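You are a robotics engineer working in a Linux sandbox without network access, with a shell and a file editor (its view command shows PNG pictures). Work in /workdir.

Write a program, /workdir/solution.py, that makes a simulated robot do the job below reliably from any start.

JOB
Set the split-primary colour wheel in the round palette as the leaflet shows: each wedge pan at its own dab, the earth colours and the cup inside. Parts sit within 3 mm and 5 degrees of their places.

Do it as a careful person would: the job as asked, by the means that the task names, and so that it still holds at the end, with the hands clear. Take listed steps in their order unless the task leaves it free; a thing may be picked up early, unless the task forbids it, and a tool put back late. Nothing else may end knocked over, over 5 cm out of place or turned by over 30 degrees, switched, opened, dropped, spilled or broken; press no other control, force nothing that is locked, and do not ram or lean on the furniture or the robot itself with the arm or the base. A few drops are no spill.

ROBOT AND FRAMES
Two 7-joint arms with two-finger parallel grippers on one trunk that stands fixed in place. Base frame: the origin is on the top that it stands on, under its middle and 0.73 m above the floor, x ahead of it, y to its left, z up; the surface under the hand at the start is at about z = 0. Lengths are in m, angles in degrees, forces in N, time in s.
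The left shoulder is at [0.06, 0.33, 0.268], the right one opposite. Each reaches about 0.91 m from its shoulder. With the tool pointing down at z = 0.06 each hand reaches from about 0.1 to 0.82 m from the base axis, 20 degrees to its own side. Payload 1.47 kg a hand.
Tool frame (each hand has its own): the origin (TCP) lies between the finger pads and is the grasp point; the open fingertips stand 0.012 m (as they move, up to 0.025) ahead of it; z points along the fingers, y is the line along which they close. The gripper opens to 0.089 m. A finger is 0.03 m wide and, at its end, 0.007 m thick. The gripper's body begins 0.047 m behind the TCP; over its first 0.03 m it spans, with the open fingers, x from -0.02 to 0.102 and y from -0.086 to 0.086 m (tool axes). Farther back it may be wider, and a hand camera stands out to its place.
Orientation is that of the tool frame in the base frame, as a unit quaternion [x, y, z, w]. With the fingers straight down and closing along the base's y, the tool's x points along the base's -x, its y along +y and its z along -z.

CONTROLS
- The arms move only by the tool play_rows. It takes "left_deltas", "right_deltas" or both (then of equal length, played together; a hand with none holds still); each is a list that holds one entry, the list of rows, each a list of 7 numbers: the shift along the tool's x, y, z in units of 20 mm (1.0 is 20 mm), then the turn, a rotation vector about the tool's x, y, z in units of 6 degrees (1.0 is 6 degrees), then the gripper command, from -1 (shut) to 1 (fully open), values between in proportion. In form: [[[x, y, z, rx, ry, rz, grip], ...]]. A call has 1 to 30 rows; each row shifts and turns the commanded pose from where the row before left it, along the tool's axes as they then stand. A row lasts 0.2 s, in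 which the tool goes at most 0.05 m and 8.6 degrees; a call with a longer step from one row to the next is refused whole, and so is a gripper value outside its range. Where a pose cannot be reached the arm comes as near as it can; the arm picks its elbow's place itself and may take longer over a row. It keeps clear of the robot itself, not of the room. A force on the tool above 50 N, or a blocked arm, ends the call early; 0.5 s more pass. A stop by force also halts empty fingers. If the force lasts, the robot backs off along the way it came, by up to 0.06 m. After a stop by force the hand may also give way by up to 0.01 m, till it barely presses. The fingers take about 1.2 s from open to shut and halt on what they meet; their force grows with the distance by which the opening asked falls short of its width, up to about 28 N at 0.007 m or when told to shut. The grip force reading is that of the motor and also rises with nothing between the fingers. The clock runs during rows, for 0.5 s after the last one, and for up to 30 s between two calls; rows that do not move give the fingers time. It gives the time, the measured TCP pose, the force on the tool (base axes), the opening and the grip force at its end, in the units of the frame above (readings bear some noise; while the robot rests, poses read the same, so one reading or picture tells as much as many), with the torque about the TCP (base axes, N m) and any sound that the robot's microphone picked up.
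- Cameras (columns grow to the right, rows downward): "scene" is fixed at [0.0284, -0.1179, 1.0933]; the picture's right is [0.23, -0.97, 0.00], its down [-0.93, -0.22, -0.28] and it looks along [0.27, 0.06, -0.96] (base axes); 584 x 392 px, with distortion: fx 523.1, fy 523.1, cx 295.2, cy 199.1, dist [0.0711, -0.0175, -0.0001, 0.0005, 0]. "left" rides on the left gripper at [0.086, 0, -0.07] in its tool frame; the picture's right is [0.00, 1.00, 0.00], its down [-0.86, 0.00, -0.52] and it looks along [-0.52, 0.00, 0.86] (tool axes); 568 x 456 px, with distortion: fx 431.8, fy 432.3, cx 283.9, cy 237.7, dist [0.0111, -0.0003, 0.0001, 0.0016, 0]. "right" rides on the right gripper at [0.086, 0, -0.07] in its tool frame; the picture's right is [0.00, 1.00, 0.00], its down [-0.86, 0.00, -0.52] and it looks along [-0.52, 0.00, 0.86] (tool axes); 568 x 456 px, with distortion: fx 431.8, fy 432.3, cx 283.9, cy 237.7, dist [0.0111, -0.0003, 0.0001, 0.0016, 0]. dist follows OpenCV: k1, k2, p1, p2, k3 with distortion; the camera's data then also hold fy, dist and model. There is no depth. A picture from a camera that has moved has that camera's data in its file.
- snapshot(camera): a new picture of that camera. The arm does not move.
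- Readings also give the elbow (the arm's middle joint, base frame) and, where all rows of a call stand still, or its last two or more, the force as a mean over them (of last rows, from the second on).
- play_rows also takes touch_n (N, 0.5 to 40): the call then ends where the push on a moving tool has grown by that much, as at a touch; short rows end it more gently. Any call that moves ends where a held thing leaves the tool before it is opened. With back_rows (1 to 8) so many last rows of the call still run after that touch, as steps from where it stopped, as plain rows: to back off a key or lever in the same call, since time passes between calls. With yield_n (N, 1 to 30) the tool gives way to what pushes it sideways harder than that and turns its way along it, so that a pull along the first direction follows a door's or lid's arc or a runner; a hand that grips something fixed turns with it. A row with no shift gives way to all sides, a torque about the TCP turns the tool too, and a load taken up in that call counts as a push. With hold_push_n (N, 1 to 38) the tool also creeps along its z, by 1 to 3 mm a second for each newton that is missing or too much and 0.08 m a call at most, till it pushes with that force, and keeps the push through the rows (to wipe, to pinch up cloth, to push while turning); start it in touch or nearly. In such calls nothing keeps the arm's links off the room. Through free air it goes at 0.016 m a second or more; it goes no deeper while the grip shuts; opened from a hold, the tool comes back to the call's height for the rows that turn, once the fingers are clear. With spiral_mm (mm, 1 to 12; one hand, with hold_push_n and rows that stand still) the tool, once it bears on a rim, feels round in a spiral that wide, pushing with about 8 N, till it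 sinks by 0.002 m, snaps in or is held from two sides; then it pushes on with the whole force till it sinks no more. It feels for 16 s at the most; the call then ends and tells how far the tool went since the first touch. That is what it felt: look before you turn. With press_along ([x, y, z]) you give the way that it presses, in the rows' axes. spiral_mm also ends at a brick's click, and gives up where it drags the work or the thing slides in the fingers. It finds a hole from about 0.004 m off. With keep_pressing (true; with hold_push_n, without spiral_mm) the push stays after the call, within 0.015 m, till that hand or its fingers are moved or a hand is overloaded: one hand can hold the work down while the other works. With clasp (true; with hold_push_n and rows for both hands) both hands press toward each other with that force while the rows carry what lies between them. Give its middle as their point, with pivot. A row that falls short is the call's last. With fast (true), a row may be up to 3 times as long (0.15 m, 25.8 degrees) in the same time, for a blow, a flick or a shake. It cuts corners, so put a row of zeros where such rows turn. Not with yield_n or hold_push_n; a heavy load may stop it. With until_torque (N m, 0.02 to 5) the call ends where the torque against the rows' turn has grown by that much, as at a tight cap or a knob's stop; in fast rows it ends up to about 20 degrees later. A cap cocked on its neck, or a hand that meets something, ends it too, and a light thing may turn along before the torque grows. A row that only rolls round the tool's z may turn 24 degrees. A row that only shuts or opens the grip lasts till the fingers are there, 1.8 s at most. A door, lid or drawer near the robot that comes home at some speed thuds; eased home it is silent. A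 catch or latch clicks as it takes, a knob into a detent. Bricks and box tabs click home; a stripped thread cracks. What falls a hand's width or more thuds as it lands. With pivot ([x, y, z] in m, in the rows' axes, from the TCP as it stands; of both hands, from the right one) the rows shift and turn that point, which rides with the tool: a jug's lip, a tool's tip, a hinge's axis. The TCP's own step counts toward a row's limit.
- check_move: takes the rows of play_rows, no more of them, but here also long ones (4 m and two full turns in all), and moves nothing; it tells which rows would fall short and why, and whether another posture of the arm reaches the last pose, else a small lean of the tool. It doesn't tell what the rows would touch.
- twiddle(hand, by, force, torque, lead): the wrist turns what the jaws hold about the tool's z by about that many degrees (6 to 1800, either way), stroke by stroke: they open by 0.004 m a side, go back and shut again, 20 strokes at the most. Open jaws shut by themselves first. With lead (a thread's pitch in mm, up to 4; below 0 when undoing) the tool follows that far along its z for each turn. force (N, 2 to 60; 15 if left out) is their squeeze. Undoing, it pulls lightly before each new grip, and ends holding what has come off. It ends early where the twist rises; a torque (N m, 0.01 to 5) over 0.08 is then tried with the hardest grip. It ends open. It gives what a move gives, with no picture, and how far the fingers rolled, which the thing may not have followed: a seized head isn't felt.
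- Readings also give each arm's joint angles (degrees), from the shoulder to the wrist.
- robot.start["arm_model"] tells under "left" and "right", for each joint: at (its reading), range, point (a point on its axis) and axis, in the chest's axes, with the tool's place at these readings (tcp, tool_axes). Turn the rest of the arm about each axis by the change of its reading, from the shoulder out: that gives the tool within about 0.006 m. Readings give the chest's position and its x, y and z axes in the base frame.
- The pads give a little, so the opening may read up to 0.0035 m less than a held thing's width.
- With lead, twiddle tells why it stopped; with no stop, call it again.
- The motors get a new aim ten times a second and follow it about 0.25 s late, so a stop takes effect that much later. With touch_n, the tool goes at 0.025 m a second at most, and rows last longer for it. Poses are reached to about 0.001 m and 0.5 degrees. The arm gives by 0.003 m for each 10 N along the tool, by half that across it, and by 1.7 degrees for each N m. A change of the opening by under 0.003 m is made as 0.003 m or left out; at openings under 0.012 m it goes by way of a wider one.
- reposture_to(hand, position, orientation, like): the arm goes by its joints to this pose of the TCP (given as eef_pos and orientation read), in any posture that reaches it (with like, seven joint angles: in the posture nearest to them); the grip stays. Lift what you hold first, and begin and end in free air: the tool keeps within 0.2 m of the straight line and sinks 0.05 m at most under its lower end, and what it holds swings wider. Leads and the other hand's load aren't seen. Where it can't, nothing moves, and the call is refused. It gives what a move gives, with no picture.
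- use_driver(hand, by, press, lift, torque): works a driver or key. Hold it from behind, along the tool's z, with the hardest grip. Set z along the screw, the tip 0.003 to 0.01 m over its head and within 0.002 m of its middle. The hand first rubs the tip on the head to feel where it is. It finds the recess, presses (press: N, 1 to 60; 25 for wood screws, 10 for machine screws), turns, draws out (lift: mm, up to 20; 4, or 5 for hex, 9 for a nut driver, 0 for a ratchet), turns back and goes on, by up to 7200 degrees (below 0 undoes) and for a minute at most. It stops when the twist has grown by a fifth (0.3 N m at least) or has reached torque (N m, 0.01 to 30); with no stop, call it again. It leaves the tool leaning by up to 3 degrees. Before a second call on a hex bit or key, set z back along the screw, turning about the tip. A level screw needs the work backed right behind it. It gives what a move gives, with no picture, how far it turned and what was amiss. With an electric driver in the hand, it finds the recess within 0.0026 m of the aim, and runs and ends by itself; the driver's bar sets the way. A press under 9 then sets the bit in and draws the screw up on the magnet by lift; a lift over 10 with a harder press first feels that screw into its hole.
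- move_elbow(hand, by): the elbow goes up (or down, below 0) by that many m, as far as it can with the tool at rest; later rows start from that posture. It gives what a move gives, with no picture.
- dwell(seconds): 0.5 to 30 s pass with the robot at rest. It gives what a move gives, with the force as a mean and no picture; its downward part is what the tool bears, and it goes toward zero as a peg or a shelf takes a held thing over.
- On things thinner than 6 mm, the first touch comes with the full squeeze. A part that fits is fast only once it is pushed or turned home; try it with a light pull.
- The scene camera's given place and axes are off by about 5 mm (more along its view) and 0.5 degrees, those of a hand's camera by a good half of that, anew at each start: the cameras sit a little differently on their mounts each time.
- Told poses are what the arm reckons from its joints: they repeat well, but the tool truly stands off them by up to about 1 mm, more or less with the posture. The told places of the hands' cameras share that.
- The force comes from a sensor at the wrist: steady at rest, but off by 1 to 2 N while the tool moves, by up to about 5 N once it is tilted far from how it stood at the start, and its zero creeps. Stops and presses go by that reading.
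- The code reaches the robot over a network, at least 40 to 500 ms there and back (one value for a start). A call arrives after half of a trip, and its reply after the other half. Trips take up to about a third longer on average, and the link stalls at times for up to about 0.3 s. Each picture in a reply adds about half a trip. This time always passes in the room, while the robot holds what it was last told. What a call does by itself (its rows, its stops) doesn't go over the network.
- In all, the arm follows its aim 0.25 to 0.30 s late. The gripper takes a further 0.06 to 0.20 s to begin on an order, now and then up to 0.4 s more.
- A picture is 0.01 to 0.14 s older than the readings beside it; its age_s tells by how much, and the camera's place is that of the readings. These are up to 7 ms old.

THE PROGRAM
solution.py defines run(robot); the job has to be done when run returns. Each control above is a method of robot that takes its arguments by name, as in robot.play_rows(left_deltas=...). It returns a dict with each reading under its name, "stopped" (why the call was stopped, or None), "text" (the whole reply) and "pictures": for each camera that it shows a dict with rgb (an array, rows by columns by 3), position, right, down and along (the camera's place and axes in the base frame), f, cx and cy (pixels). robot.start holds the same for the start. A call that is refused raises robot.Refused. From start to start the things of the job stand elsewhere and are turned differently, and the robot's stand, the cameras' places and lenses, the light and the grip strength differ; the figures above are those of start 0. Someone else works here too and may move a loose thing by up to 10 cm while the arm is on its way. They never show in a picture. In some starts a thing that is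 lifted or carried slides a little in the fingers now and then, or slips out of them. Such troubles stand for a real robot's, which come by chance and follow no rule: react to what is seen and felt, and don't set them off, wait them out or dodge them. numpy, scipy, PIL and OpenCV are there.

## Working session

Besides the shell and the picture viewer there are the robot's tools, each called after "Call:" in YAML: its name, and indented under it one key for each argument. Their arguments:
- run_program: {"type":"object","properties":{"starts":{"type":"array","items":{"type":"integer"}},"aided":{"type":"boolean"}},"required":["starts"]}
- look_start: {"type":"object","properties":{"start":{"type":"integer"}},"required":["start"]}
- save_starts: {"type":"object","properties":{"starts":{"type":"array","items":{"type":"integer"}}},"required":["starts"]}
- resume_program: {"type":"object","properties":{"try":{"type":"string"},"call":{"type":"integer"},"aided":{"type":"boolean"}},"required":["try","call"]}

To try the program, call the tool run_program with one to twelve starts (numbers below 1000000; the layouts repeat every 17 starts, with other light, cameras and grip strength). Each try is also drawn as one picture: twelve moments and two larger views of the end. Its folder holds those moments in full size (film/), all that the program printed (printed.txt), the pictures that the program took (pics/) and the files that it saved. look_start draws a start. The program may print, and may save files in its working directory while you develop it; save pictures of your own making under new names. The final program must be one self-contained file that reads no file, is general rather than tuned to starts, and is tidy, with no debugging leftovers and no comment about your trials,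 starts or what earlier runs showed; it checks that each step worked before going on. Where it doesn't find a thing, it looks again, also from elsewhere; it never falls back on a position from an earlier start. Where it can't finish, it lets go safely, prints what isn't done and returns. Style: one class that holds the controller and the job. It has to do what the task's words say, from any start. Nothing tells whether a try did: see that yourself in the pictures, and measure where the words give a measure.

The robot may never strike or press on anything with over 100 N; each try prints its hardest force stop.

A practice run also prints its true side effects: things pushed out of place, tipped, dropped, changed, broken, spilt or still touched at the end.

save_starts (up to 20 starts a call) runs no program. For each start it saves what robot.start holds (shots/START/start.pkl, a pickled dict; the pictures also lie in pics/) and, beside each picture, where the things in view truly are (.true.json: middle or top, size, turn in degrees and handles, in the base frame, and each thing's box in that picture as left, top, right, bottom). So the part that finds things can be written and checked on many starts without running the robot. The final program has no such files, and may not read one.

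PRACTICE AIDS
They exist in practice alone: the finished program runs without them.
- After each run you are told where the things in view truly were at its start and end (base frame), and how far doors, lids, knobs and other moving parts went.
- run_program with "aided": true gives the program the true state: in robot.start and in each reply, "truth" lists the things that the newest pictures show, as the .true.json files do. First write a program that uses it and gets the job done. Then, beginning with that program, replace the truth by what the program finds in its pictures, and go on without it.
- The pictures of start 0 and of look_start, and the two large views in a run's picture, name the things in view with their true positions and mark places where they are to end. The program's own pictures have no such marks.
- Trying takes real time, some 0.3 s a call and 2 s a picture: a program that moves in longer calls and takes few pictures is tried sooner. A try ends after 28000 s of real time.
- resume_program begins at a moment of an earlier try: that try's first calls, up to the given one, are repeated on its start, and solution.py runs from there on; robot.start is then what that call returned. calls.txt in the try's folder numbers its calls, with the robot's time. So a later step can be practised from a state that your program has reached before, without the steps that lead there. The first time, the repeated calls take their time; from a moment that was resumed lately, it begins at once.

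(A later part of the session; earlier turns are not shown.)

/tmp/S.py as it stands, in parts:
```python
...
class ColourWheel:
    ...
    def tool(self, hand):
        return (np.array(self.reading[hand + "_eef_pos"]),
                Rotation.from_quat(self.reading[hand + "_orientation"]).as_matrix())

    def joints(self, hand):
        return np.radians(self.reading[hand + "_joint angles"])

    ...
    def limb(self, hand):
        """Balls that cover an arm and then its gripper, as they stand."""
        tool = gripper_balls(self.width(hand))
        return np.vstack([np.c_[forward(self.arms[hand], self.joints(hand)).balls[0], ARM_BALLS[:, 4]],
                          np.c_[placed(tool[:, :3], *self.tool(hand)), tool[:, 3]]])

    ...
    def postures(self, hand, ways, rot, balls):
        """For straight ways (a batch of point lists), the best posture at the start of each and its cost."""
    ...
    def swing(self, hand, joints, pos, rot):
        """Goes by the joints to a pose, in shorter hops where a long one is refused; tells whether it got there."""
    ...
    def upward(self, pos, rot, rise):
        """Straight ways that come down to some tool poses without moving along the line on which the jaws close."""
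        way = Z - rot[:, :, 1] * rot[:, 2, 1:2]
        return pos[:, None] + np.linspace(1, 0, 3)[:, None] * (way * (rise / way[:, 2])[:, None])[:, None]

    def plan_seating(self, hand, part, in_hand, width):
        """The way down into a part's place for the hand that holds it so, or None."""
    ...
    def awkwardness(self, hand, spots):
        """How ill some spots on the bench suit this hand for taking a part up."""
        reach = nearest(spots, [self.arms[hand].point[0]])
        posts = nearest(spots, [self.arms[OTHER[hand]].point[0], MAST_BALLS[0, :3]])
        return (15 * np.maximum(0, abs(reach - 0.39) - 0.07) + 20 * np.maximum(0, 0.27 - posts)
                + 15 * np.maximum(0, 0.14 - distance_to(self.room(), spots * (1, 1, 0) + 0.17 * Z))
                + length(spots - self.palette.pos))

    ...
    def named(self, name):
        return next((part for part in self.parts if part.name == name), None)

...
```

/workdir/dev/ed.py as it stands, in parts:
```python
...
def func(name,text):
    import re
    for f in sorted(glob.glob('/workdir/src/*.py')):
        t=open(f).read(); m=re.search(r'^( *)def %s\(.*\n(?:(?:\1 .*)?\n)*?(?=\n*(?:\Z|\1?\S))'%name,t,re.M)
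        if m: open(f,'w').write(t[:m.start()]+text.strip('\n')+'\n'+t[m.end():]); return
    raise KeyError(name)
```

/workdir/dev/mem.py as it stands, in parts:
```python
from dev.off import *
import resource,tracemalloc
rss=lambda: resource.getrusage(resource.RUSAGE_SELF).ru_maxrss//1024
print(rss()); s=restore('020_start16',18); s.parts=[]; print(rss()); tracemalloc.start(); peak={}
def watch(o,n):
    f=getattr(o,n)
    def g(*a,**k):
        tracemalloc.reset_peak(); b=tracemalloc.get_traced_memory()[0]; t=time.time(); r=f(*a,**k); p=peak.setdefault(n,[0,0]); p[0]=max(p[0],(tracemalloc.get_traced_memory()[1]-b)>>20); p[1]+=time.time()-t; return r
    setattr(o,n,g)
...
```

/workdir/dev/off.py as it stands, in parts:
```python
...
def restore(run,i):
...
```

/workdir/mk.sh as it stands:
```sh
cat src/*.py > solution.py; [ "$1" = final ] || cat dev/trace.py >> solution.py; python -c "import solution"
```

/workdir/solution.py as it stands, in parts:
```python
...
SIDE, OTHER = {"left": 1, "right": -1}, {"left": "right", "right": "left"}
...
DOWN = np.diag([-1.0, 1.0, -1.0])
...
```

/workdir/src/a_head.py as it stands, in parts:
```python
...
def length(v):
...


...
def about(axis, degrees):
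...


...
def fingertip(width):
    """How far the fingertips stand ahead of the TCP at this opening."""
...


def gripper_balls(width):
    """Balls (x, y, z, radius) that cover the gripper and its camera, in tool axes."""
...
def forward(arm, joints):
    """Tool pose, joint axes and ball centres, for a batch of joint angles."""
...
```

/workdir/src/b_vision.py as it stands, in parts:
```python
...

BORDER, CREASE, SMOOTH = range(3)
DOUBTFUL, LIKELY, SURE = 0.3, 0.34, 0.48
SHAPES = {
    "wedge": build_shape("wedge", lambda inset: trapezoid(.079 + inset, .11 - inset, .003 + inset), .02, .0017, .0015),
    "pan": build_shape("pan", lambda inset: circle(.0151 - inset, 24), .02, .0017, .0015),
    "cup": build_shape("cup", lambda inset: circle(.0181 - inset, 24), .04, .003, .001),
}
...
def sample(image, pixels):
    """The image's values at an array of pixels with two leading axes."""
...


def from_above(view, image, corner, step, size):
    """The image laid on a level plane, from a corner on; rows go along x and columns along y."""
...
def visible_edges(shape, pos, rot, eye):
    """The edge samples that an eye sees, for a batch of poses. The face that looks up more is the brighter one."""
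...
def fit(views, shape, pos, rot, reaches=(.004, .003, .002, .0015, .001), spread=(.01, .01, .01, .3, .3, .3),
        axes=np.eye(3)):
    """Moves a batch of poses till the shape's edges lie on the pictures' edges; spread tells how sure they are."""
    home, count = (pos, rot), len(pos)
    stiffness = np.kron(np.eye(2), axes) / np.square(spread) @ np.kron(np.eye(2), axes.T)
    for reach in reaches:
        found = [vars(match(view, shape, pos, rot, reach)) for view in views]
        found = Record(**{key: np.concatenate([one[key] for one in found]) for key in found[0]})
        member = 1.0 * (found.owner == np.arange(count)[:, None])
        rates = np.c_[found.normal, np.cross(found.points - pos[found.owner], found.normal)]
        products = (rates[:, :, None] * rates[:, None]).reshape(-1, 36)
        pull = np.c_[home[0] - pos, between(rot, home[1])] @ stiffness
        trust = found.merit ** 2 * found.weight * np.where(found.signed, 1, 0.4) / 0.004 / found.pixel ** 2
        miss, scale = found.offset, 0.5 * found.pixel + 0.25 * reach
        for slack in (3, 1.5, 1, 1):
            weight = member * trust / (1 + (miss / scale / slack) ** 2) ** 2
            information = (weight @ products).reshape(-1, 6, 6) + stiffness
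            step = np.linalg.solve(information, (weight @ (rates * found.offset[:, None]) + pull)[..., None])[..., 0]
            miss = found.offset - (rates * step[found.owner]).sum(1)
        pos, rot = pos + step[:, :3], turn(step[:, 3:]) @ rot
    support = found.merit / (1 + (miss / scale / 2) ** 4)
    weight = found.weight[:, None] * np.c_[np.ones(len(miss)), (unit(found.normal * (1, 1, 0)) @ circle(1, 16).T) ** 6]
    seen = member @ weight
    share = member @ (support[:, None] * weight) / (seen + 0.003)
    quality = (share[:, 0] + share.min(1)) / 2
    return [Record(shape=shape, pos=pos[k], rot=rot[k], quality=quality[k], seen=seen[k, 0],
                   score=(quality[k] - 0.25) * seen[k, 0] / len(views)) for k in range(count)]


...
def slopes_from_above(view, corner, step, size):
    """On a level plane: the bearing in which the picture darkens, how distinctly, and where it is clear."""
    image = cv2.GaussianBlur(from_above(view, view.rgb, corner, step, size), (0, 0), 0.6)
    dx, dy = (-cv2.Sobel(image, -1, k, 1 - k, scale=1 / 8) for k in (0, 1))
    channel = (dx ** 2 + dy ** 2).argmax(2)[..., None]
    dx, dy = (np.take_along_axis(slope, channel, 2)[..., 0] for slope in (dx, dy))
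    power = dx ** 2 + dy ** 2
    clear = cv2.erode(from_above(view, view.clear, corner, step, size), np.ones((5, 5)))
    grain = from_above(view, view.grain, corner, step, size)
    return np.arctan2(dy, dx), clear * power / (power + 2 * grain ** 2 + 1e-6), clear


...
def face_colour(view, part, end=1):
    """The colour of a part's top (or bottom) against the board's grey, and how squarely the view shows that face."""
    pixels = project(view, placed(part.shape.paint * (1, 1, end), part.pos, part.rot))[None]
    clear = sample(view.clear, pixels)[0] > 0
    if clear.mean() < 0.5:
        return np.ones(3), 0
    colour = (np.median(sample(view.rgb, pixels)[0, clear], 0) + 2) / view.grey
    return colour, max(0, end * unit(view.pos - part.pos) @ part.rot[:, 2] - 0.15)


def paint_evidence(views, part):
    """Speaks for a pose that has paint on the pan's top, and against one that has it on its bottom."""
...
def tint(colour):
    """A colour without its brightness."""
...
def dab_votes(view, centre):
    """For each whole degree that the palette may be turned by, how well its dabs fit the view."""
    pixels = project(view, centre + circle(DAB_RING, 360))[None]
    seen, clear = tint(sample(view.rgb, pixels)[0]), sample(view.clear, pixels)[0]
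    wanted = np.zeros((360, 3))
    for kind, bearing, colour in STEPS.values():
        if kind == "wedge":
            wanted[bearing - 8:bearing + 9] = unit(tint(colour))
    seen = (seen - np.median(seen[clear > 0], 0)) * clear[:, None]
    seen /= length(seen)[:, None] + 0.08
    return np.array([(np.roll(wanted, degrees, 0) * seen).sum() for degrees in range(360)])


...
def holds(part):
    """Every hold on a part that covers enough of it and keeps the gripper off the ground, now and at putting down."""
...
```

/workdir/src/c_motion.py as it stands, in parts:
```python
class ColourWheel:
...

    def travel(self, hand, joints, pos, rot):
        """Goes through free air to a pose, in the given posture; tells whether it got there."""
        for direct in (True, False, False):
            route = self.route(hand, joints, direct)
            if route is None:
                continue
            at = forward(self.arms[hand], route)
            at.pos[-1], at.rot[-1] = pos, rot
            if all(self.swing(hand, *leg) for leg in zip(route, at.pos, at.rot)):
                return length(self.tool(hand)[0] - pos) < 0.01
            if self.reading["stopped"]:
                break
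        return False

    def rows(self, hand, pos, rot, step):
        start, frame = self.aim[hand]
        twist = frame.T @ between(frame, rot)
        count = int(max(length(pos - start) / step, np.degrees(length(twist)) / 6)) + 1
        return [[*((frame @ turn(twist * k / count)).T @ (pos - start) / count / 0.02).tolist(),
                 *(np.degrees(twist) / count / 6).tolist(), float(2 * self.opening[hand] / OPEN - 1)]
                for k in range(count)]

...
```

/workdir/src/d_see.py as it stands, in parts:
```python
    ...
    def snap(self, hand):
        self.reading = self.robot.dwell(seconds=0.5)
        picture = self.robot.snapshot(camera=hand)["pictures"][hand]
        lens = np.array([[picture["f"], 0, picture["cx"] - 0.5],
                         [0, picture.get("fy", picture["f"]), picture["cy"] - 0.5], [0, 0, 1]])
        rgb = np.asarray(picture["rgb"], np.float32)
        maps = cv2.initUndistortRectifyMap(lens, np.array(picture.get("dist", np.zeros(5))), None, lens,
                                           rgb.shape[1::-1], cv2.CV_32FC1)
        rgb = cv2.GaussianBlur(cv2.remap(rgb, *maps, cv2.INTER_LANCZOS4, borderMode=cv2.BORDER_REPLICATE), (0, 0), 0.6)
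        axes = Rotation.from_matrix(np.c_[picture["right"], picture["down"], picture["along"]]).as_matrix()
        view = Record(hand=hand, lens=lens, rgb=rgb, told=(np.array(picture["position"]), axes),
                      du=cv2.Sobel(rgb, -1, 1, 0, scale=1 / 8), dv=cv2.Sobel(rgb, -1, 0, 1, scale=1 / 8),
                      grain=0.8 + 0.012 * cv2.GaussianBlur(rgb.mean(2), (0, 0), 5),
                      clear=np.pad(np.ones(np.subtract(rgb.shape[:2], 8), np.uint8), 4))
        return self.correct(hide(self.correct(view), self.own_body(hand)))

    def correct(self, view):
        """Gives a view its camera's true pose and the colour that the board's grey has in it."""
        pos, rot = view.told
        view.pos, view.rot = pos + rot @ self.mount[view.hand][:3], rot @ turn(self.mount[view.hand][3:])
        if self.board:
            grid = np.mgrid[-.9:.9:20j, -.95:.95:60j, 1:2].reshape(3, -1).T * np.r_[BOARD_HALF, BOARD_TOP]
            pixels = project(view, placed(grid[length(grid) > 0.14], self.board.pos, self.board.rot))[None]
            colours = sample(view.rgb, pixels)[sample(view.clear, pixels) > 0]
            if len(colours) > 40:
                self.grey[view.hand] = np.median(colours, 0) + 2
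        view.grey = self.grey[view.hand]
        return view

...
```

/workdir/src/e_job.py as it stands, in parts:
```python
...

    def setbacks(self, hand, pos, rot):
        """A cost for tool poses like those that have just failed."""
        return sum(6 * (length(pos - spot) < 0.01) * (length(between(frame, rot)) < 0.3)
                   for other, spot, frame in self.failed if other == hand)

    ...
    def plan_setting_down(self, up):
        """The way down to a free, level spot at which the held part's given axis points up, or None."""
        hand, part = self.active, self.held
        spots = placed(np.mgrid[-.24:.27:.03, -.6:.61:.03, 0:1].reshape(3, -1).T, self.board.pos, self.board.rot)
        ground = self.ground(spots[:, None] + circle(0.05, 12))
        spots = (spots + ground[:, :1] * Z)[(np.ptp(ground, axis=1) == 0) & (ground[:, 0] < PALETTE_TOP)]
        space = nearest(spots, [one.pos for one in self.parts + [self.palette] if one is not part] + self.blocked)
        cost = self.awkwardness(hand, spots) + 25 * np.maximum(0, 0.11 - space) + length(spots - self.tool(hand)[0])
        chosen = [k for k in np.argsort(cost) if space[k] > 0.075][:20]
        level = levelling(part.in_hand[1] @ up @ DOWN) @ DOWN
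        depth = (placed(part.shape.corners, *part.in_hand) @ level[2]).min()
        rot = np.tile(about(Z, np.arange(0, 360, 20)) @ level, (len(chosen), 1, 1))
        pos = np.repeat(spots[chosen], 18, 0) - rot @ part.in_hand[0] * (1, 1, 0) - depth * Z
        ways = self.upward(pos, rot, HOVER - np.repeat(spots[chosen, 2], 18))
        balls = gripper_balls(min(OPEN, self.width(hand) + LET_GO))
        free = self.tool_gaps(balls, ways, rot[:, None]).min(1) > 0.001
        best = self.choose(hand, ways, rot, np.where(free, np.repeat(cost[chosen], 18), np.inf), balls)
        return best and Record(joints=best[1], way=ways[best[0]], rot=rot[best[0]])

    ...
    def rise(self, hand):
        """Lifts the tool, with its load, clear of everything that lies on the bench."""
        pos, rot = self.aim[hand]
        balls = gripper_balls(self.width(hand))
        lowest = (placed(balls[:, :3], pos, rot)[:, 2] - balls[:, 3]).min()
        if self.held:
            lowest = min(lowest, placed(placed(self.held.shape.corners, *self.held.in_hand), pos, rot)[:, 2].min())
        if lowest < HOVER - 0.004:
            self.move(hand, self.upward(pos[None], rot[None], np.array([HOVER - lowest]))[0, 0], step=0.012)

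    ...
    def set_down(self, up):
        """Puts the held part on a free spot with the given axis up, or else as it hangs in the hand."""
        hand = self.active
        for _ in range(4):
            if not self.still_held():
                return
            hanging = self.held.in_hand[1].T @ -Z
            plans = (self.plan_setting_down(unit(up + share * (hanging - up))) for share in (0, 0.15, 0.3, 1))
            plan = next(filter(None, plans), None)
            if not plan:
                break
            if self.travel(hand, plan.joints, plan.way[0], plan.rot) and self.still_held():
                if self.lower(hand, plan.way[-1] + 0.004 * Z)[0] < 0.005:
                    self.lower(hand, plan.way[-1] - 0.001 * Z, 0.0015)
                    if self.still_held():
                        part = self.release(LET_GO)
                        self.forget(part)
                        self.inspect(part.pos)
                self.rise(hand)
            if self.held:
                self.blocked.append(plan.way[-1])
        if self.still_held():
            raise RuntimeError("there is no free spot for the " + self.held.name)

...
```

```bash
cd /workdir; cat > /tmp/e.py <<'E'
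from dev.ed import *
func("search", '''
def edge_maps(view, corner, size):
    """On a level plane, in millimetres: what speaks for an edge of each of 16 bearings, unsigned and then signed."""
    bearing, strength, clear = slopes_from_above(view, corner, 0.001, size)
    maps = np.array([cv2.GaussianBlur(cv2.dilate(strength * np.cos(bearing - k * np.pi / 8).clip(0) ** 8,
                                                 np.ones((3, 3))), (0, 0), 1.2) for k in range(16)])
    return (np.concatenate([np.maximum(maps, np.roll(maps, 8, 0)) - 0.1, maps]) - 0.25) * clear


def edge_votes(view, maps, corner, slide, shape, pos, rot):
    """How well the edge maps bear out each of some poses, slid each way in steps of 2 mm."""
    window = np.lib.stride_tricks.sliding_window_view(maps, (2 * slide + 1,) * 2, (1, 2))[..., ::2, ::2]
    seen = visible_edges(shape, pos, rot, view.pos)
    rays = seen.points - view.pos
    cell = ((view.pos + rays * (corner[2] - view.pos[2]) / rays[:, 2:] - corner)[:, :2] * 1000 - slide).round()
    dark = np.cross(rays, seen.along)
    channel = (np.arctan2(dark[:, 1], dark[:, 0]) * 8 / np.pi).round() % 16 + 16 * seen.signed
    keys = np.ravel_multi_index(np.c_[channel, cell].astype(int).T, window.shape[:3], "clip")
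    keys, column = np.unique(keys, return_inverse=True)
    weights = csc_matrix((seen.weight.astype(np.float32), (seen.owner, column)), (len(pos), len(keys)))
    return sum(weights[:, batch] @ window[np.unravel_index(keys[batch], window.shape[:3])].reshape(len(batch), -1)
               for batch in np.array_split(range(len(keys)), 1 + len(keys) // 2000))


def search(views, spot, floors, shapes, radius):
    """Fits of the given shapes to whatever lies near a spot, resting at one of the given heights; best first."""
    half, slide = int(1000 * radius) + 80, 2 * int(500 * radius)
    corner = np.r_[spot[:2] - half / 1000, np.mean(floors) + 0.02]
    maps = [edge_maps(view, corner, (2 * half + 1,) * 2) for view in views]
    fits = []
    for shape in shapes:
        rot, places, merit = shape.attitudes, [], []
        for floor in floors:
            pos = spot * (1, 1, 0) + np.outer(floor - (rot[:, 2] @ shape.corners.T).min(1), Z)
            votes = sum(edge_votes(*pair, corner, slide, shape, pos, rot) for pair in zip(views, maps))
            pos[:, :2] += (2 * np.c_[np.divmod(votes.argmax(1), slide + 1)] - slide) / 1000
            places.extend(pos)
            merit.extend(votes.max(1))
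        order = np.argsort(merit)[::-1]
        tilts = shape.tilts[order % len(rot)]
        picks = np.unique(np.concatenate([order[:3]] + [order[tilts == tilt][:3] for tilt in (0, 90, 180)]))
        fits += fit(views, shape, np.array(places)[picks], rot[picks % len(rot)])
    for found in fits:
        found.score += paint_evidence(views, found)
    return sorted(fits, key=lambda found: -found.score)
''')
sub("""        found = Record(**{key: np.concatenate([one[key] for one in found]) for key in found[0]})
        member = 1.0 * (found.owner == np.arange(count)[:, None])
""", """        found = Record(**{key: np.concatenate([one[key][one["weight"] > 0] for one in found]) for key in found[0]})
        member = found.owner == np.arange(count)[:, None]
""")
sub("""from_above(view, view.rgb, corner, step, size), (0, 0), 0.6)""", """np.float32(from_above(view, view.rgb, corner, step, size)), (0, 0), 0.6)""")
sub("""grain = from_above(view, view.grain, corner, step, size)""", """grain = np.float32(from_above(view, view.grain, corner, step, size))""")
sub("[0, clear], 0) + 2) / view.grey", "[0, clear], 0) / GAIN + 2) / view.grey")
sub("tint(sample(view.rgb, pixels)[0])", "tint(sample(view.rgb, pixels)[0] / GAIN)")
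sub("np.median(colours, 0) + 2", "np.median(colours, 0) / GAIN + 2")
sub("""rgb = np.asarray(picture["rgb"], np.float32)""", """rgb = GAIN * np.asarray(picture["rgb"], np.float32)""")
sub("""        view = Record(hand=hand, lens=lens, rgb=rgb, told=(np.array(picture["position"]), axes),
                      du=cv2.Sobel(rgb, -1, 1, 0, scale=1 / 8), dv=cv2.Sobel(rgb, -1, 0, 1, scale=1 / 8),
                      grain=0.8 + 0.012 * cv2.GaussianBlur(rgb.mean(2), (0, 0), 5),
""", """        du, dv = (np.int16(cv2.Sobel(rgb, -1, 1 - k, k, scale=1 / 8)) for k in (0, 1))
        view = Record(hand=hand, lens=lens, told=(np.array(picture["position"]), axes), rgb=np.int16(rgb), du=du, dv=dv,
                      grain=np.int16(0.8 * GAIN + 0.012 * cv2.GaussianBlur(rgb.mean(2), (0, 0), 5)),
""")
sub("BORDER, CREASE, SMOOTH = range(3)\n", "BORDER, CREASE, SMOOTH = range(3)\nGAIN = 100\n")
E
python /tmp/e.py; python dev/mem.py; grep -n "view.rgb\|\.grain\|\.du\b" src/*.py
```

```text
91
123
240
302 16 12.021688960802527
319
319 {'corner_map': [20, 0.3655984401702881], 'search': [57, 14.767389297485352], 'find_leaflet': [55, 1.0070202350616455], 'see_palette': [19, 0.06670427322387695], 'plan_pick': [59, 2.1103222370147705], 'route': [11, 0.05659914016723633], 'plan_shove': [64, 0.8437824249267578]}
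src/b_vision.py:126:    du, dv = sample(view.du, line), sample(view.dv, line)
src/b_vision.py:129:    contrast = (fall[:, 3:-3] - (fall[:, :-6] + fall[:, 6:]) / 2).clip(0) / (sample(view.grain, line)[:, 3:-3] + 1e-6)
src/b_vision.py:177:    image = cv2.GaussianBlur(np.float32(from_above(view, view.rgb, corner, step, size)), (0, 0), 0.6)
src/b_vision.py:183:    grain = np.float32(from_above(view, view.grain, corner, step, size))
src/b_vision.py:239:    colour = (np.median(sample(view.rgb, pixels)[0, clear], 0) / GAIN + 2) / view.grey
src/b_vision.py:304:    seen, clear = tint(sample(view.rgb, pixels)[0] / GAIN), sample(view.clear, pixels)[0]
src/d_see.py:27:            colours = sample(view.rgb, pixels)[sample(view.clear, pixels) > 0]
```

```bash
cd /workdir; python - <<'E'
from dev.off import *
s=restore('020_start2',71); p=s.named('lemon yellow'); s.parked={h:s.limb(h) for h in S.HANDS}
s.parked['right']=s.parked['right']+(0,-1,0,0)
print(S.fit([view(s,71)],p.shape,np.array([[3,3,0.]]),np.eye(3)[None])[0].quality)
H=[h for h in S.holds(p) if h.final]
for hand in S.HANDS:
  for h in H[::3]:
    r=s.plan_seating(hand,p,(-h.rot.T@h.pos,h.rot.T),.031); print(hand,r and (r.cost,np.degrees(r.joints)))
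    pos=p.pos+p.rot@h.pos; rot=p.rot@h.rot; c,q=s.postures(hand,s.upward(pos[None],rot[None],.06),rot[None],S.gripper_balls(.047)); print('  pick',pos,c,np.degrees(q))
E
```

```text
0.0
left (np.float64(0.4045766730491081), array([ 73.519,  24.319,   0.   , 105.47 ,  -0.004,  50.201,  23.535]))
  pick [ 0.303 -0.456  0.047] [inf] [[ 72.786  70.63    0.     27.648  -0.007  81.553 100.923]]
left (np.float64(0.728455705488085), array([  73.524,   24.337,    0.   ,  105.443,   -0.004,   50.211, -156.459]))
  pick [ 0.303 -0.456  0.047] [inf] [[ 72.774  77.764   0.     14.772   0.013  87.297 -78.697]]
right None
  pick [ 0.303 -0.456  0.047] [0.323] [[-27.273 -28.34    0.    165.221  -0.006  43.115 -55.611]]
right None
  pick [ 0.303 -0.456  0.047] [0.054] [[-27.27  -28.327   0.    165.213  -0.006  43.111 124.392]]
```

```bash
cd /workdir; cat > /tmp/e.py <<'E'
from dev.ed import *
sub('''    def setbacks(self''', '''    def can_seat(self, hand, part):
        width = 2 * abs(part.shape.planes[1, 3])
        return any(self.plan_seating(hand, part, (fingertip(width) * Z, frame.T), width)
                   for frame in about(Z, [90, 270]) @ DOWN)

    def setbacks(self''')
sub('''        cost = self.awkwardness(hand, spots) + 25 * np.maximum(0, 0.11 - space) + length(spots - self.tool(hand)[0])
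''', '''        taker = hand if self.can_seat(hand, part) or not self.can_seat(OTHER[hand], part) else OTHER[hand]
        cost = (0.75 * self.awkwardness(taker, spots) + 0.25 * self.awkwardness(hand, spots)
                + 25 * np.maximum(0, 0.11 - space) + length(spots - self.tool(hand)[0]))
''')
sub('''"""The way down to a free, level spot at which the held part's given axis points up, or None."""''',
    '''"""The way down, with the held part's given axis up, to a free spot for a hand that can seat it; or None."""''')
sub('''            if self.held:
                self.blocked.append(plan.way[-1])
''', '''            self.blocked.append(plan.way[-1])
''')
func("travel", '''
    def travel(self, hand, joints, pos, rot):
        """Goes through free air to a pose, in the given posture, and backs off from what it meets; tells if it got there."""
        for direct in (True, False, False):
            route = self.route(hand, joints, direct)
            if route is None:
                continue
            at = forward(self.arms[hand], route)
            at.pos[-1], at.rot[-1] = pos, rot
            for leg in zip(route, at.pos, at.rot):
                back = self.joints(hand), *self.tool(hand)
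                if not self.swing(hand, *leg):
                    break
            else:
                return length(self.tool(hand)[0] - pos) < 0.01
            if self.reading["stopped"]:
                if "left the tool" not in self.reading["stopped"]:
                    self.swing(hand, *back)
                break
        return False
''')
E
python /tmp/e.py; sh mk.sh; python - <<'E'
from dev.off import *
print({k:2*abs(v.planes[1,3]) for k,v in S.SHAPES.items()})
s=restore('020_start2',71); s.parked={h:s.limb(h) for h in S.HANDS}; s.parked['right']=s.parked['right']+(0,-1,0,0)
for p in s.parts: print(p.name,[s.can_seat(h,p) for h in S.HANDS])
E
```

```text
{'wedge': np.float64(0.031), 'pan': np.float64(0.029941634813489076), 'cup': np.float64(0.03589030398173194)}
sap green [True, True]
indigo [True, True]
red sienna [True, True]
raw umber [True, True]
cool grey [True, True]
gamboge [True, True]
scarlet [True, True]
lemon yellow [True, False]
steel cup [True, True]
mixed orange [True, True]
mixed green [True, True]
permanent rose [True, True]
ultramarine [True, True]
phthalo blue [True, True]
yellow ochre [True, True]
mixed violet [True, True]
```

Call:
run_program:
  starts: [19,32,17,35,44,64,79,91]
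  aided: true

```text
start 19: the program ran to its end; ended at 1388 s after 826 calls; force stops 0; side effects: none; picture: runs/021_start19/film.png
truly, at the start (base frame, m): scarlet wedge pan middle [0.318, 0.22, 0.022], turned 86.0 degrees; gamboge wedge pan middle [0.371, 0.023, 0.022], turned 27.0 degrees; lemon yellow wedge pan middle [0.303, -0.456, 0.022], turned -152.0 degrees; mixed green wedge pan middle [0.214, 0.029, 0.022], turned -176.0 degrees; phthalo blue wedge pan middle [0.417, -0.497, 0.022], turned -17.0 degrees; ultramarine wedge pan middle [0.258, 0.145, 0.022], turned -82.0 degrees; mixed violet wedge pan middle [0.384, -0.331, 0.022], turned 173.0 degrees; permanent rose wedge pan middle [0.151, -0.543, 0.022], turned -20.0 degrees; yellow ochre round pan middle [0.29, 0.055, 0.022], turned -90.0 degrees; red sienna round pan middle [0.204, -0.472, 0.022], turned 174.0 degrees; raw umber round pan middle [0.452, 0.198, 0.015], turned 90.0 degrees; sap green round pan middle [0.253, -0.554, 0.022], turned -93.0 degrees; indigo round pan middle [0.124, 0.144, 0.015], turned 87.0 degrees; cool grey round pan middle [0.29, -0.345, 0.022], turned -90.0 degrees; steel dipper cup middle [0.395, -0.388, 0.032], turned 23.0 degrees; colour wheel leaflet middle [0.552, -0.164, 0.133], turned -88.0 degrees
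truly, at the end (base frame, m): scarlet wedge pan middle [0.378, -0.178, 0.03], turned -110.0 degrees; mixed orange wedge pan middle [0.229, -0.351, 0.022], turned 53.0 degrees; gamboge wedge pan middle [0.371, 0.023, 0.022], turned 27.0 degrees; lemon yellow wedge pan middle [0.5, -0.655, 0.01], turned 140.0 degrees; mixed green wedge pan middle [0.214, 0.029, 0.022], turned -176.0 degrees; phthalo blue wedge pan middle [0.417, -0.497, 0.022], turned -17.0 degrees; ultramarine wedge pan middle [0.258, 0.145, 0.022], turned -83.0 degrees; mixed violet wedge pan middle [0.384, -0.331, 0.022], turned 173.0 degrees; permanent rose wedge pan middle [0.379, -0.113, 0.03], turned -70.0 degrees; yellow ochre round pan middle [0.332, -0.169, 0.03], turned -132.0 degrees; red sienna round pan middle [0.291, -0.194, 0.03], turned -54.0 degrees; raw umber round pan middle [0.248, -0.169, 0.03], turned 121.0 degrees; sap green round pan middle [0.248, -0.121, 0.03], turned 86.0 degrees; indigo round pan middle [0.29, -0.096, 0.03], turned 104.0 degrees; cool grey round pan middle [0.332, -0.121, 0.03], turned -15.0 degrees; steel dipper cup middle [0.291, -0.145, 0.04], turned 38.0 degrees
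Stopped: there is no free spot for the lemon yellow
Not done: lemon yellow, gamboge, phthalo blue, ultramarine, mixed violet, mixed green, mixed orange

pics 140 cpu 129

start 32: the program ran to its end; ended at 680 s after 462 calls; force stops 0; side effects: none; picture: runs/021_start32/film.png
truly, at the start (base frame, m): scarlet wedge pan middle [0.374, 0.433, 0.022], turned 31.0 degrees; mixed orange wedge pan middle [0.263, -0.125, 0.022], turned -151.0 degrees; gamboge wedge pan middle [0.432, 0.255, 0.022], turned 169.0 degrees; lemon yellow wedge pan middle [0.368, -0.209, 0.022], turned 92.0 degrees; mixed green wedge pan middle [0.221, 0.23, 0.022], turned -43.0 degrees; phthalo blue wedge pan middle [0.404, -0.322, 0.022], turned 150.0 degrees; ultramarine wedge pan middle [0.374, 0.331, 0.022], turned 88.0 degrees; mixed violet wedge pan middle [0.432, -0.145, 0.022], turned 0.0 degrees; permanent rose wedge pan middle [0.201, -0.253, 0.022], turned 8.0 degrees; yellow ochre round pan middle [0.357, 0.224, 0.022], turned -31.0 degrees; red sienna round pan middle [0.266, -0.199, 0.022], turned -173.0 degrees; raw umber round pan middle [0.462, 0.327, 0.022], turned 7.0 degrees; sap green round pan middle [0.315, -0.342, 0.022], turned -87.0 degrees; indigo round pan middle [0.184, 0.37, 0.01], turned 63.0 degrees; cool grey round pan middle [0.36, -0.116, 0.022], turned 176.0 degrees; steel dipper cup middle [0.471, -0.205, 0.032], turned -57.0 degrees
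truly, at the end (base frame, m): scarlet wedge pan middle [0.429, 0.023, 0.03], turned -110.0 degrees; mixed orange wedge pan middle [0.387, -0.026, 0.03], turned -150.0 degrees; gamboge wedge pan middle [0.324, -0.038, 0.03], turned 170.0 degrees; lemon yellow wedge pan middle [0.268, -0.006, 0.03], turned 130.0 degrees; mixed green wedge pan middle [0.246, 0.055, 0.03], turned 90.0 degrees; phthalo blue wedge pan middle [0.267, 0.115, 0.03], turned 50.0 degrees; ultramarine wedge pan middle [0.324, 0.148, 0.03], turned 10.0 degrees; mixed violet wedge pan middle [0.388, 0.137, 0.03], turned -30.0 degrees; permanent rose wedge pan middle [0.429, 0.087, 0.03], turned -70.0 degrees; yellow ochre round pan middle [0.381, 0.031, 0.03], turned -33.0 degrees; red sienna round pan middle [0.34, 0.007, 0.03], turned -174.0 degrees; raw umber round pan middle [0.298, 0.031, 0.03], turned -98.0 degrees; sap green round pan middle [0.298, 0.079, 0.03], turned -75.0 degrees; indigo round pan middle [0.34, 0.103, 0.03], turned -108.0 degrees; cool grey round pan middle [0.382, 0.08, 0.03], turned -169.0 degrees; steel dipper cup middle [0.34, 0.055, 0.04], turned -26.0 degrees
The colour wheel is set.

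pics 77 cpu 55

start 17: the program ran to its end; ended at 749 s after 514 calls; force stops 0; side effects: none; picture: runs/021_start17/film.png
truly, at the start (base frame, m): scarlet wedge pan middle [0.308, 0.327, 0.022], turned -118.0 degrees; mixed orange wedge pan middle [0.214, -0.239, 0.022], turned -82.0 degrees; gamboge wedge pan middle [0.452, 0.162, 0.022], turned -71.0 degrees; lemon yellow wedge pan middle [0.34, -0.333, 0.022], turned 178.0 degrees; mixed green wedge pan middle [0.245, 0.19, 0.022], turned -112.0 degrees; phthalo blue wedge pan middle [0.416, -0.49, 0.015], turned -179.0 degrees; ultramarine wedge pan middle [0.34, 0.227, 0.022], turned -52.0 degrees; mixed violet wedge pan middle [0.459, -0.236, 0.022], turned -63.0 degrees; permanent rose wedge pan middle [0.309, -0.467, 0.022], turned -171.0 degrees; yellow ochre round pan middle [0.34, 0.155, 0.022], turned -90.0 degrees; red sienna round pan middle [0.175, -0.333, 0.015], turned 95.0 degrees; raw umber round pan middle [0.437, 0.293, 0.022], turned 67.0 degrees; sap green round pan middle [0.34, -0.383, 0.022], turned -111.0 degrees; indigo round pan middle [0.181, 0.238, 0.01], turned -116.0 degrees; cool grey round pan middle [0.39, -0.208, 0.022], turned 148.0 degrees; steel dipper cup middle [0.435, -0.363, 0.032], turned -90.0 degrees
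truly, at the end (base frame, m): scarlet wedge pan middle [0.429, -0.078, 0.03], turned -110.0 degrees; mixed orange wedge pan middle [0.388, -0.127, 0.03], turned -150.0 degrees; gamboge wedge pan middle [0.324, -0.138, 0.03], turned 170.0 degrees; lemon yellow wedge pan middle [0.268, -0.105, 0.03], turned 130.0 degrees; mixed green wedge pan middle [0.246, -0.045, 0.03], turned 90.0 degrees; phthalo blue wedge pan middle [0.268, 0.016, 0.03], turned 50.0 degrees; ultramarine wedge pan middle [0.324, 0.048, 0.03], turned 10.0 degrees; mixed violet wedge pan middle [0.387, 0.038, 0.03], turned -30.0 degrees; permanent rose wedge pan middle [0.429, -0.013, 0.03], turned -70.0 degrees; yellow ochre round pan middle [0.383, -0.069, 0.03], turned -90.0 degrees; red sienna round pan middle [0.34, -0.094, 0.03], turned 128.0 degrees; raw umber round pan middle [0.298, -0.07, 0.03], turned 67.0 degrees; sap green round pan middle [0.298, -0.02, 0.03], turned -95.0 degrees; indigo round pan middle [0.341, 0.004, 0.03], turned -175.0 degrees; cool grey round pan middle [0.382, -0.02, 0.03], turned 162.0 degrees; steel dipper cup middle [0.34, -0.046, 0.04], turned -43.0 degrees
The colour wheel is set.

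pics 89 cpu 63

start 35: the program ran to its end; ended at 878 s after 498 calls; force stops 0; side effects: none; picture: runs/021_start35/film.png
truly, at the start (base frame, m): scarlet wedge pan middle [0.364, 0.3, 0.022], turned 27.0 degrees; mixed orange wedge pan middle [0.227, -0.277, 0.022], turned 128.0 degrees; gamboge wedge pan middle [0.403, 0.109, 0.022], turned 130.0 degrees; lemon yellow wedge pan middle [0.316, -0.418, 0.022], turned 178.0 degrees; phthalo blue wedge pan middle [0.427, -0.497, 0.022], turned 77.0 degrees; ultramarine wedge pan middle [0.34, 0.193, 0.022], turned -3.0 degrees; mixed violet wedge pan middle [0.398, -0.291, 0.022], turned -80.0 degrees; permanent rose wedge pan middle [0.188, -0.493, 0.018], turned 60.0 degrees; yellow ochre round pan middle [0.34, 0.105, 0.022], turned -90.0 degrees; red sienna round pan middle [0.177, -0.376, 0.015], turned -91.0 degrees; raw umber round pan middle [0.438, 0.234, 0.022], turned 91.0 degrees; sap green round pan middle [0.287, -0.552, 0.015], turned -1.0 degrees; indigo round pan middle [0.26, 0.232, 0.022], turned -134.0 degrees; cool grey round pan middle [0.34, -0.295, 0.022], turned -90.0 degrees; steel dipper cup middle [0.468, -0.414, 0.032], turned 86.0 degrees; colour wheel leaflet middle [0.608, -0.168, 0.133], turned -90.0 degrees
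truly, at the end (base frame, m): scarlet wedge pan middle [0.429, -0.127, 0.03], turned -110.0 degrees; mixed orange wedge pan middle [0.388, -0.176, 0.03], turned -150.0 degrees; gamboge wedge pan middle [0.324, -0.188, 0.03], turned 170.0 degrees; lemon yellow wedge pan middle [0.268, -0.155, 0.03], turned 130.0 degrees; mixed green wedge pan middle [0.246, -0.095, 0.03], turned 90.0 degrees; phthalo blue wedge pan middle [0.267, -0.034, 0.03], turned 50.0 degrees; ultramarine wedge pan middle [0.323, -0.002, 0.03], turned 10.0 degrees; mixed violet wedge pan middle [0.388, -0.013, 0.03], turned -30.0 degrees; yellow ochre round pan middle [0.382, -0.119, 0.03], turned -137.0 degrees; red sienna round pan middle [0.34, -0.143, 0.03], turned -56.0 degrees; raw umber round pan middle [0.298, -0.119, 0.03], turned 8.0 degrees; sap green round pan middle [0.298, -0.071, 0.03], turned -2.0 degrees; indigo round pan middle [0.34, -0.047, 0.03], turned -120.0 degrees; cool grey round pan middle [0.382, -0.07, 0.03], turned -31.0 degrees; steel dipper cup middle [0.341, -0.095, 0.04], turned 104.0 degrees
The colour wheel is set.

pics 87 cpu 60

start 44: the program ran to its end; ended at 957 s after 583 calls; force stops 0; side effects: none; picture: runs/021_start44/film.png
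truly, at the start (base frame, m): scarlet wedge pan middle [0.279, 0.292, 0.022], turned 125.0 degrees; mixed orange wedge pan middle [0.253, -0.289, 0.022], turned -89.0 degrees; gamboge wedge pan middle [0.382, 0.105, 0.022], turned 169.0 degrees; lemon yellow wedge pan middle [0.288, -0.37, 0.022], turned 148.0 degrees; mixed green wedge pan middle [0.134, 0.081, 0.015], turned -89.0 degrees; phthalo blue wedge pan middle [0.44, -0.535, 0.015], turned 50.0 degrees; ultramarine wedge pan middle [0.275, 0.191, 0.022], turned -12.0 degrees; mixed violet wedge pan middle [0.396, -0.276, 0.022], turned -134.0 degrees; permanent rose wedge pan middle [0.141, -0.453, 0.019], turned -177.0 degrees; yellow ochre round pan middle [0.29, 0.105, 0.022], turned -90.0 degrees; raw umber round pan middle [0.382, 0.166, 0.022], turned 120.0 degrees; sap green round pan middle [0.276, -0.444, 0.022], turned -157.0 degrees; indigo round pan middle [0.152, 0.228, 0.022], turned 149.0 degrees; cool grey round pan middle [0.312, -0.255, 0.022], turned -13.0 degrees; steel dipper cup middle [0.421, -0.382, 0.032], turned -159.0 degrees; colour wheel leaflet middle [0.56, -0.055, 0.133], turned -90.0 degrees
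truly, at the end (base frame, m): scarlet wedge pan middle [0.379, -0.128, 0.03], turned -110.0 degrees; mixed orange wedge pan middle [0.338, -0.177, 0.03], turned -150.0 degrees; gamboge wedge pan middle [0.274, -0.188, 0.03], turned 170.0 degrees; lemon yellow wedge pan middle [0.217, -0.155, 0.03], turned 130.0 degrees; mixed green wedge pan middle [0.196, -0.095, 0.03], turned 90.0 degrees; phthalo blue wedge pan middle [0.218, -0.034, 0.03], turned 50.0 degrees; ultramarine wedge pan middle [0.274, -0.002, 0.03], turned 10.0 degrees; mixed violet wedge pan middle [0.338, -0.013, 0.03], turned -30.0 degrees; permanent rose wedge pan middle [0.379, -0.063, 0.03], turned -70.0 degrees; yellow ochre round pan middle [0.332, -0.12, 0.03], turned -105.0 degrees; red sienna round pan middle [0.29, -0.143, 0.03], turned -21.0 degrees; raw umber round pan middle [0.248, -0.119, 0.03], turned 121.0 degrees; sap green round pan middle [0.247, -0.071, 0.03], turned -1.0 degrees; indigo round pan middle [0.291, -0.047, 0.03], turned -63.0 degrees; cool grey round pan middle [0.332, -0.071, 0.03], turned 32.0 degrees; steel dipper cup middle [0.29, -0.095, 0.04], turned -144.0 degrees
The colour wheel is set.

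pics 96 cpu 81

start 64: the program ran to its end; ended at 917 s after 530 calls; force stops 0; side effects: none; picture: runs/021_start64/film.png
truly, at the start (base frame, m): scarlet wedge pan middle [0.309, 0.399, 0.022], turned 78.0 degrees; mixed orange wedge pan middle [0.19, -0.163, 0.019], turned 30.0 degrees; gamboge wedge pan middle [0.432, 0.255, 0.022], turned 169.0 degrees; lemon yellow wedge pan middle [0.296, -0.224, 0.022], turned -40.0 degrees; mixed green wedge pan middle [0.281, 0.246, 0.022], turned 135.0 degrees; phthalo blue wedge pan middle [0.464, -0.338, 0.022], turned 27.0 degrees; ultramarine wedge pan middle [0.377, 0.359, 0.022], turned -79.0 degrees; mixed violet wedge pan middle [0.407, -0.13, 0.022], turned 171.0 degrees; permanent rose wedge pan middle [0.212, -0.333, 0.022], turned 77.0 degrees; yellow ochre round pan middle [0.356, 0.234, 0.022], turned -59.0 degrees; red sienna round pan middle [0.223, -0.255, 0.022], turned 5.0 degrees; raw umber round pan middle [0.493, 0.378, 0.015], turned 35.0 degrees; sap green round pan middle [0.308, -0.396, 0.015], turned 178.0 degrees; indigo round pan middle [0.186, 0.364, 0.015], turned 86.0 degrees; cool grey round pan middle [0.33, -0.115, 0.022], turned -174.0 degrees; steel dipper cup middle [0.449, -0.243, 0.032], turned 36.0 degrees
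truly, at the end (base frame, m): scarlet wedge pan middle [0.429, 0.022, 0.03], turned -110.0 degrees; mixed orange wedge pan middle [0.388, -0.027, 0.03], turned -150.0 degrees; gamboge wedge pan middle [0.323, -0.039, 0.03], turned 170.0 degrees; lemon yellow wedge pan middle [0.267, -0.005, 0.03], turned 130.0 degrees; mixed green wedge pan middle [0.246, 0.055, 0.03], turned 90.0 degrees; phthalo blue wedge pan middle [0.268, 0.115, 0.03], turned 50.0 degrees; ultramarine wedge pan middle [0.324, 0.148, 0.03], turned 10.0 degrees; mixed violet wedge pan middle [0.388, 0.137, 0.03], turned -30.0 degrees; permanent rose wedge pan middle [0.429, 0.087, 0.03], turned -70.0 degrees; yellow ochre round pan middle [0.383, 0.031, 0.03], turned -118.0 degrees; red sienna round pan middle [0.34, 0.007, 0.03], turned 94.0 degrees; raw umber round pan middle [0.298, 0.03, 0.03], turned -73.0 degrees; sap green round pan middle [0.298, 0.079, 0.03], turned -134.0 degrees; indigo round pan middle [0.34, 0.103, 0.03], turned 147.0 degrees; cool grey round pan middle [0.382, 0.079, 0.03], turned -127.0 degrees; steel dipper cup middle [0.34, 0.054, 0.04], turned 65.0 degrees
The colour wheel is set.

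pics 90 cpu 66

start 79: the program ran to its end; ended at 879 s after 543 calls; force stops 0; side effects: none; picture: runs/021_start79/film.png
truly, at the start (base frame, m): scarlet wedge pan middle [0.338, 0.457, 0.022], turned -26.0 degrees; mixed orange wedge pan middle [0.188, -0.108, 0.019], turned 15.0 degrees; gamboge wedge pan middle [0.412, 0.245, 0.022], turned -133.0 degrees; lemon yellow wedge pan middle [0.384, -0.206, 0.022], turned -154.0 degrees; mixed green wedge pan middle [0.172, 0.298, 0.016], turned 87.0 degrees; phthalo blue wedge pan middle [0.419, -0.363, 0.022], turned 123.0 degrees; ultramarine wedge pan middle [0.308, 0.362, 0.022], turned 99.0 degrees; mixed violet wedge pan middle [0.458, -0.13, 0.022], turned -92.0 degrees; permanent rose wedge pan middle [0.214, -0.342, 0.022], turned 46.0 degrees; yellow ochre round pan middle [0.334, 0.219, 0.022], turned 179.0 degrees; red sienna round pan middle [0.226, -0.166, 0.022], turned -14.0 degrees; raw umber round pan middle [0.474, 0.395, 0.022], turned 31.0 degrees; sap green round pan middle [0.317, -0.357, 0.022], turned 167.0 degrees; indigo round pan middle [0.234, 0.383, 0.022], turned -38.0 degrees; cool grey round pan middle [0.378, -0.108, 0.022], turned -40.0 degrees; steel dipper cup middle [0.534, -0.205, 0.018], turned 100.0 degrees
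truly, at the end (base frame, m): scarlet wedge pan middle [0.429, 0.022, 0.03], turned -110.0 degrees; mixed orange wedge pan middle [0.387, -0.027, 0.03], turned -150.0 degrees; gamboge wedge pan middle [0.323, -0.038, 0.03], turned 170.0 degrees; lemon yellow wedge pan middle [0.268, -0.005, 0.03], turned 130.0 degrees; mixed green wedge pan middle [0.245, 0.055, 0.03], turned 90.0 degrees; phthalo blue wedge pan middle [0.267, 0.116, 0.03], turned 50.0 degrees; ultramarine wedge pan middle [0.323, 0.149, 0.03], turned 10.0 degrees; mixed violet wedge pan middle [0.387, 0.138, 0.03], turned -30.0 degrees; permanent rose wedge pan middle [0.428, 0.087, 0.03], turned -70.0 degrees; yellow ochre round pan middle [0.382, 0.031, 0.03], turned -167.0 degrees; red sienna round pan middle [0.34, 0.007, 0.03], turned 30.0 degrees; raw umber round pan middle [0.298, 0.031, 0.03], turned -89.0 degrees; sap green round pan middle [0.298, 0.079, 0.03], turned -75.0 degrees; indigo round pan middle [0.341, 0.104, 0.03], turned 21.0 degrees; cool grey round pan middle [0.382, 0.079, 0.03], turned -28.0 degrees; steel dipper cup middle [0.34, 0.056, 0.04], turned -127.0 degrees
The colour wheel is set.

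pics 96 cpu 89

start 91: the program ran to its end; ended at 749 s after 483 calls; force stops 0; side effects: none; picture: runs/021_start91/film.png
truly, at the start (base frame, m): scarlet wedge pan middle [0.398, 0.161, 0.022], turned 157.0 degrees; mixed orange wedge pan middle [0.239, -0.414, 0.022], turned 41.0 degrees; gamboge wedge pan middle [0.429, -0.013, 0.022], turned -66.0 degrees; lemon yellow wedge pan middle [0.339, -0.506, 0.022], turned 89.0 degrees; mixed green wedge pan middle [0.208, -0.003, 0.022], turned -161.0 degrees; phthalo blue wedge pan middle [0.452, -0.568, 0.022], turned 124.0 degrees; ultramarine wedge pan middle [0.315, 0.078, 0.022], turned -75.0 degrees; mixed violet wedge pan middle [0.452, -0.359, 0.022], turned 165.0 degrees; permanent rose wedge pan middle [0.249, -0.591, 0.022], turned 175.0 degrees; yellow ochre round pan middle [0.345, -0.026, 0.022], turned 127.0 degrees; red sienna round pan middle [0.205, -0.498, 0.022], turned 176.0 degrees; raw umber round pan middle [0.445, 0.089, 0.022], turned -74.0 degrees; sap green round pan middle [0.329, -0.647, 0.015], turned -2.0 degrees; indigo round pan middle [0.247, 0.066, 0.022], turned -52.0 degrees; cool grey round pan middle [0.38, -0.405, 0.022], turned 164.0 degrees; steel dipper cup middle [0.405, -0.493, 0.032], turned -31.0 degrees
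truly, at the end (base frame, m): scarlet wedge pan middle [0.43, -0.227, 0.03], turned -110.0 degrees; mixed orange wedge pan middle [0.388, -0.276, 0.03], turned -150.0 degrees; gamboge wedge pan middle [0.324, -0.288, 0.03], turned 170.0 degrees; lemon yellow wedge pan middle [0.268, -0.256, 0.03], turned 130.0 degrees; mixed green wedge pan middle [0.246, -0.195, 0.03], turned 90.0 degrees; phthalo blue wedge pan middle [0.268, -0.134, 0.03], turned 50.0 degrees; ultramarine wedge pan middle [0.324, -0.102, 0.03], turned 10.0 degrees; mixed violet wedge pan middle [0.388, -0.113, 0.03], turned -30.0 degrees; permanent rose wedge pan middle [0.43, -0.163, 0.03], turned -70.0 degrees; yellow ochre round pan middle [0.383, -0.22, 0.03], turned 113.0 degrees; red sienna round pan middle [0.341, -0.243, 0.03], turned -169.0 degrees; raw umber round pan middle [0.298, -0.219, 0.03], turned -45.0 degrees; sap green round pan middle [0.298, -0.171, 0.03], turned 47.0 degrees; indigo round pan middle [0.341, -0.146, 0.03], turned -66.0 degrees; cool grey round pan middle [0.382, -0.171, 0.03], turned 177.0 degrees; steel dipper cup middle [0.341, -0.195, 0.04], turned 61.0 degrees
The colour wheel is set.

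pics 83 cpu 57
```

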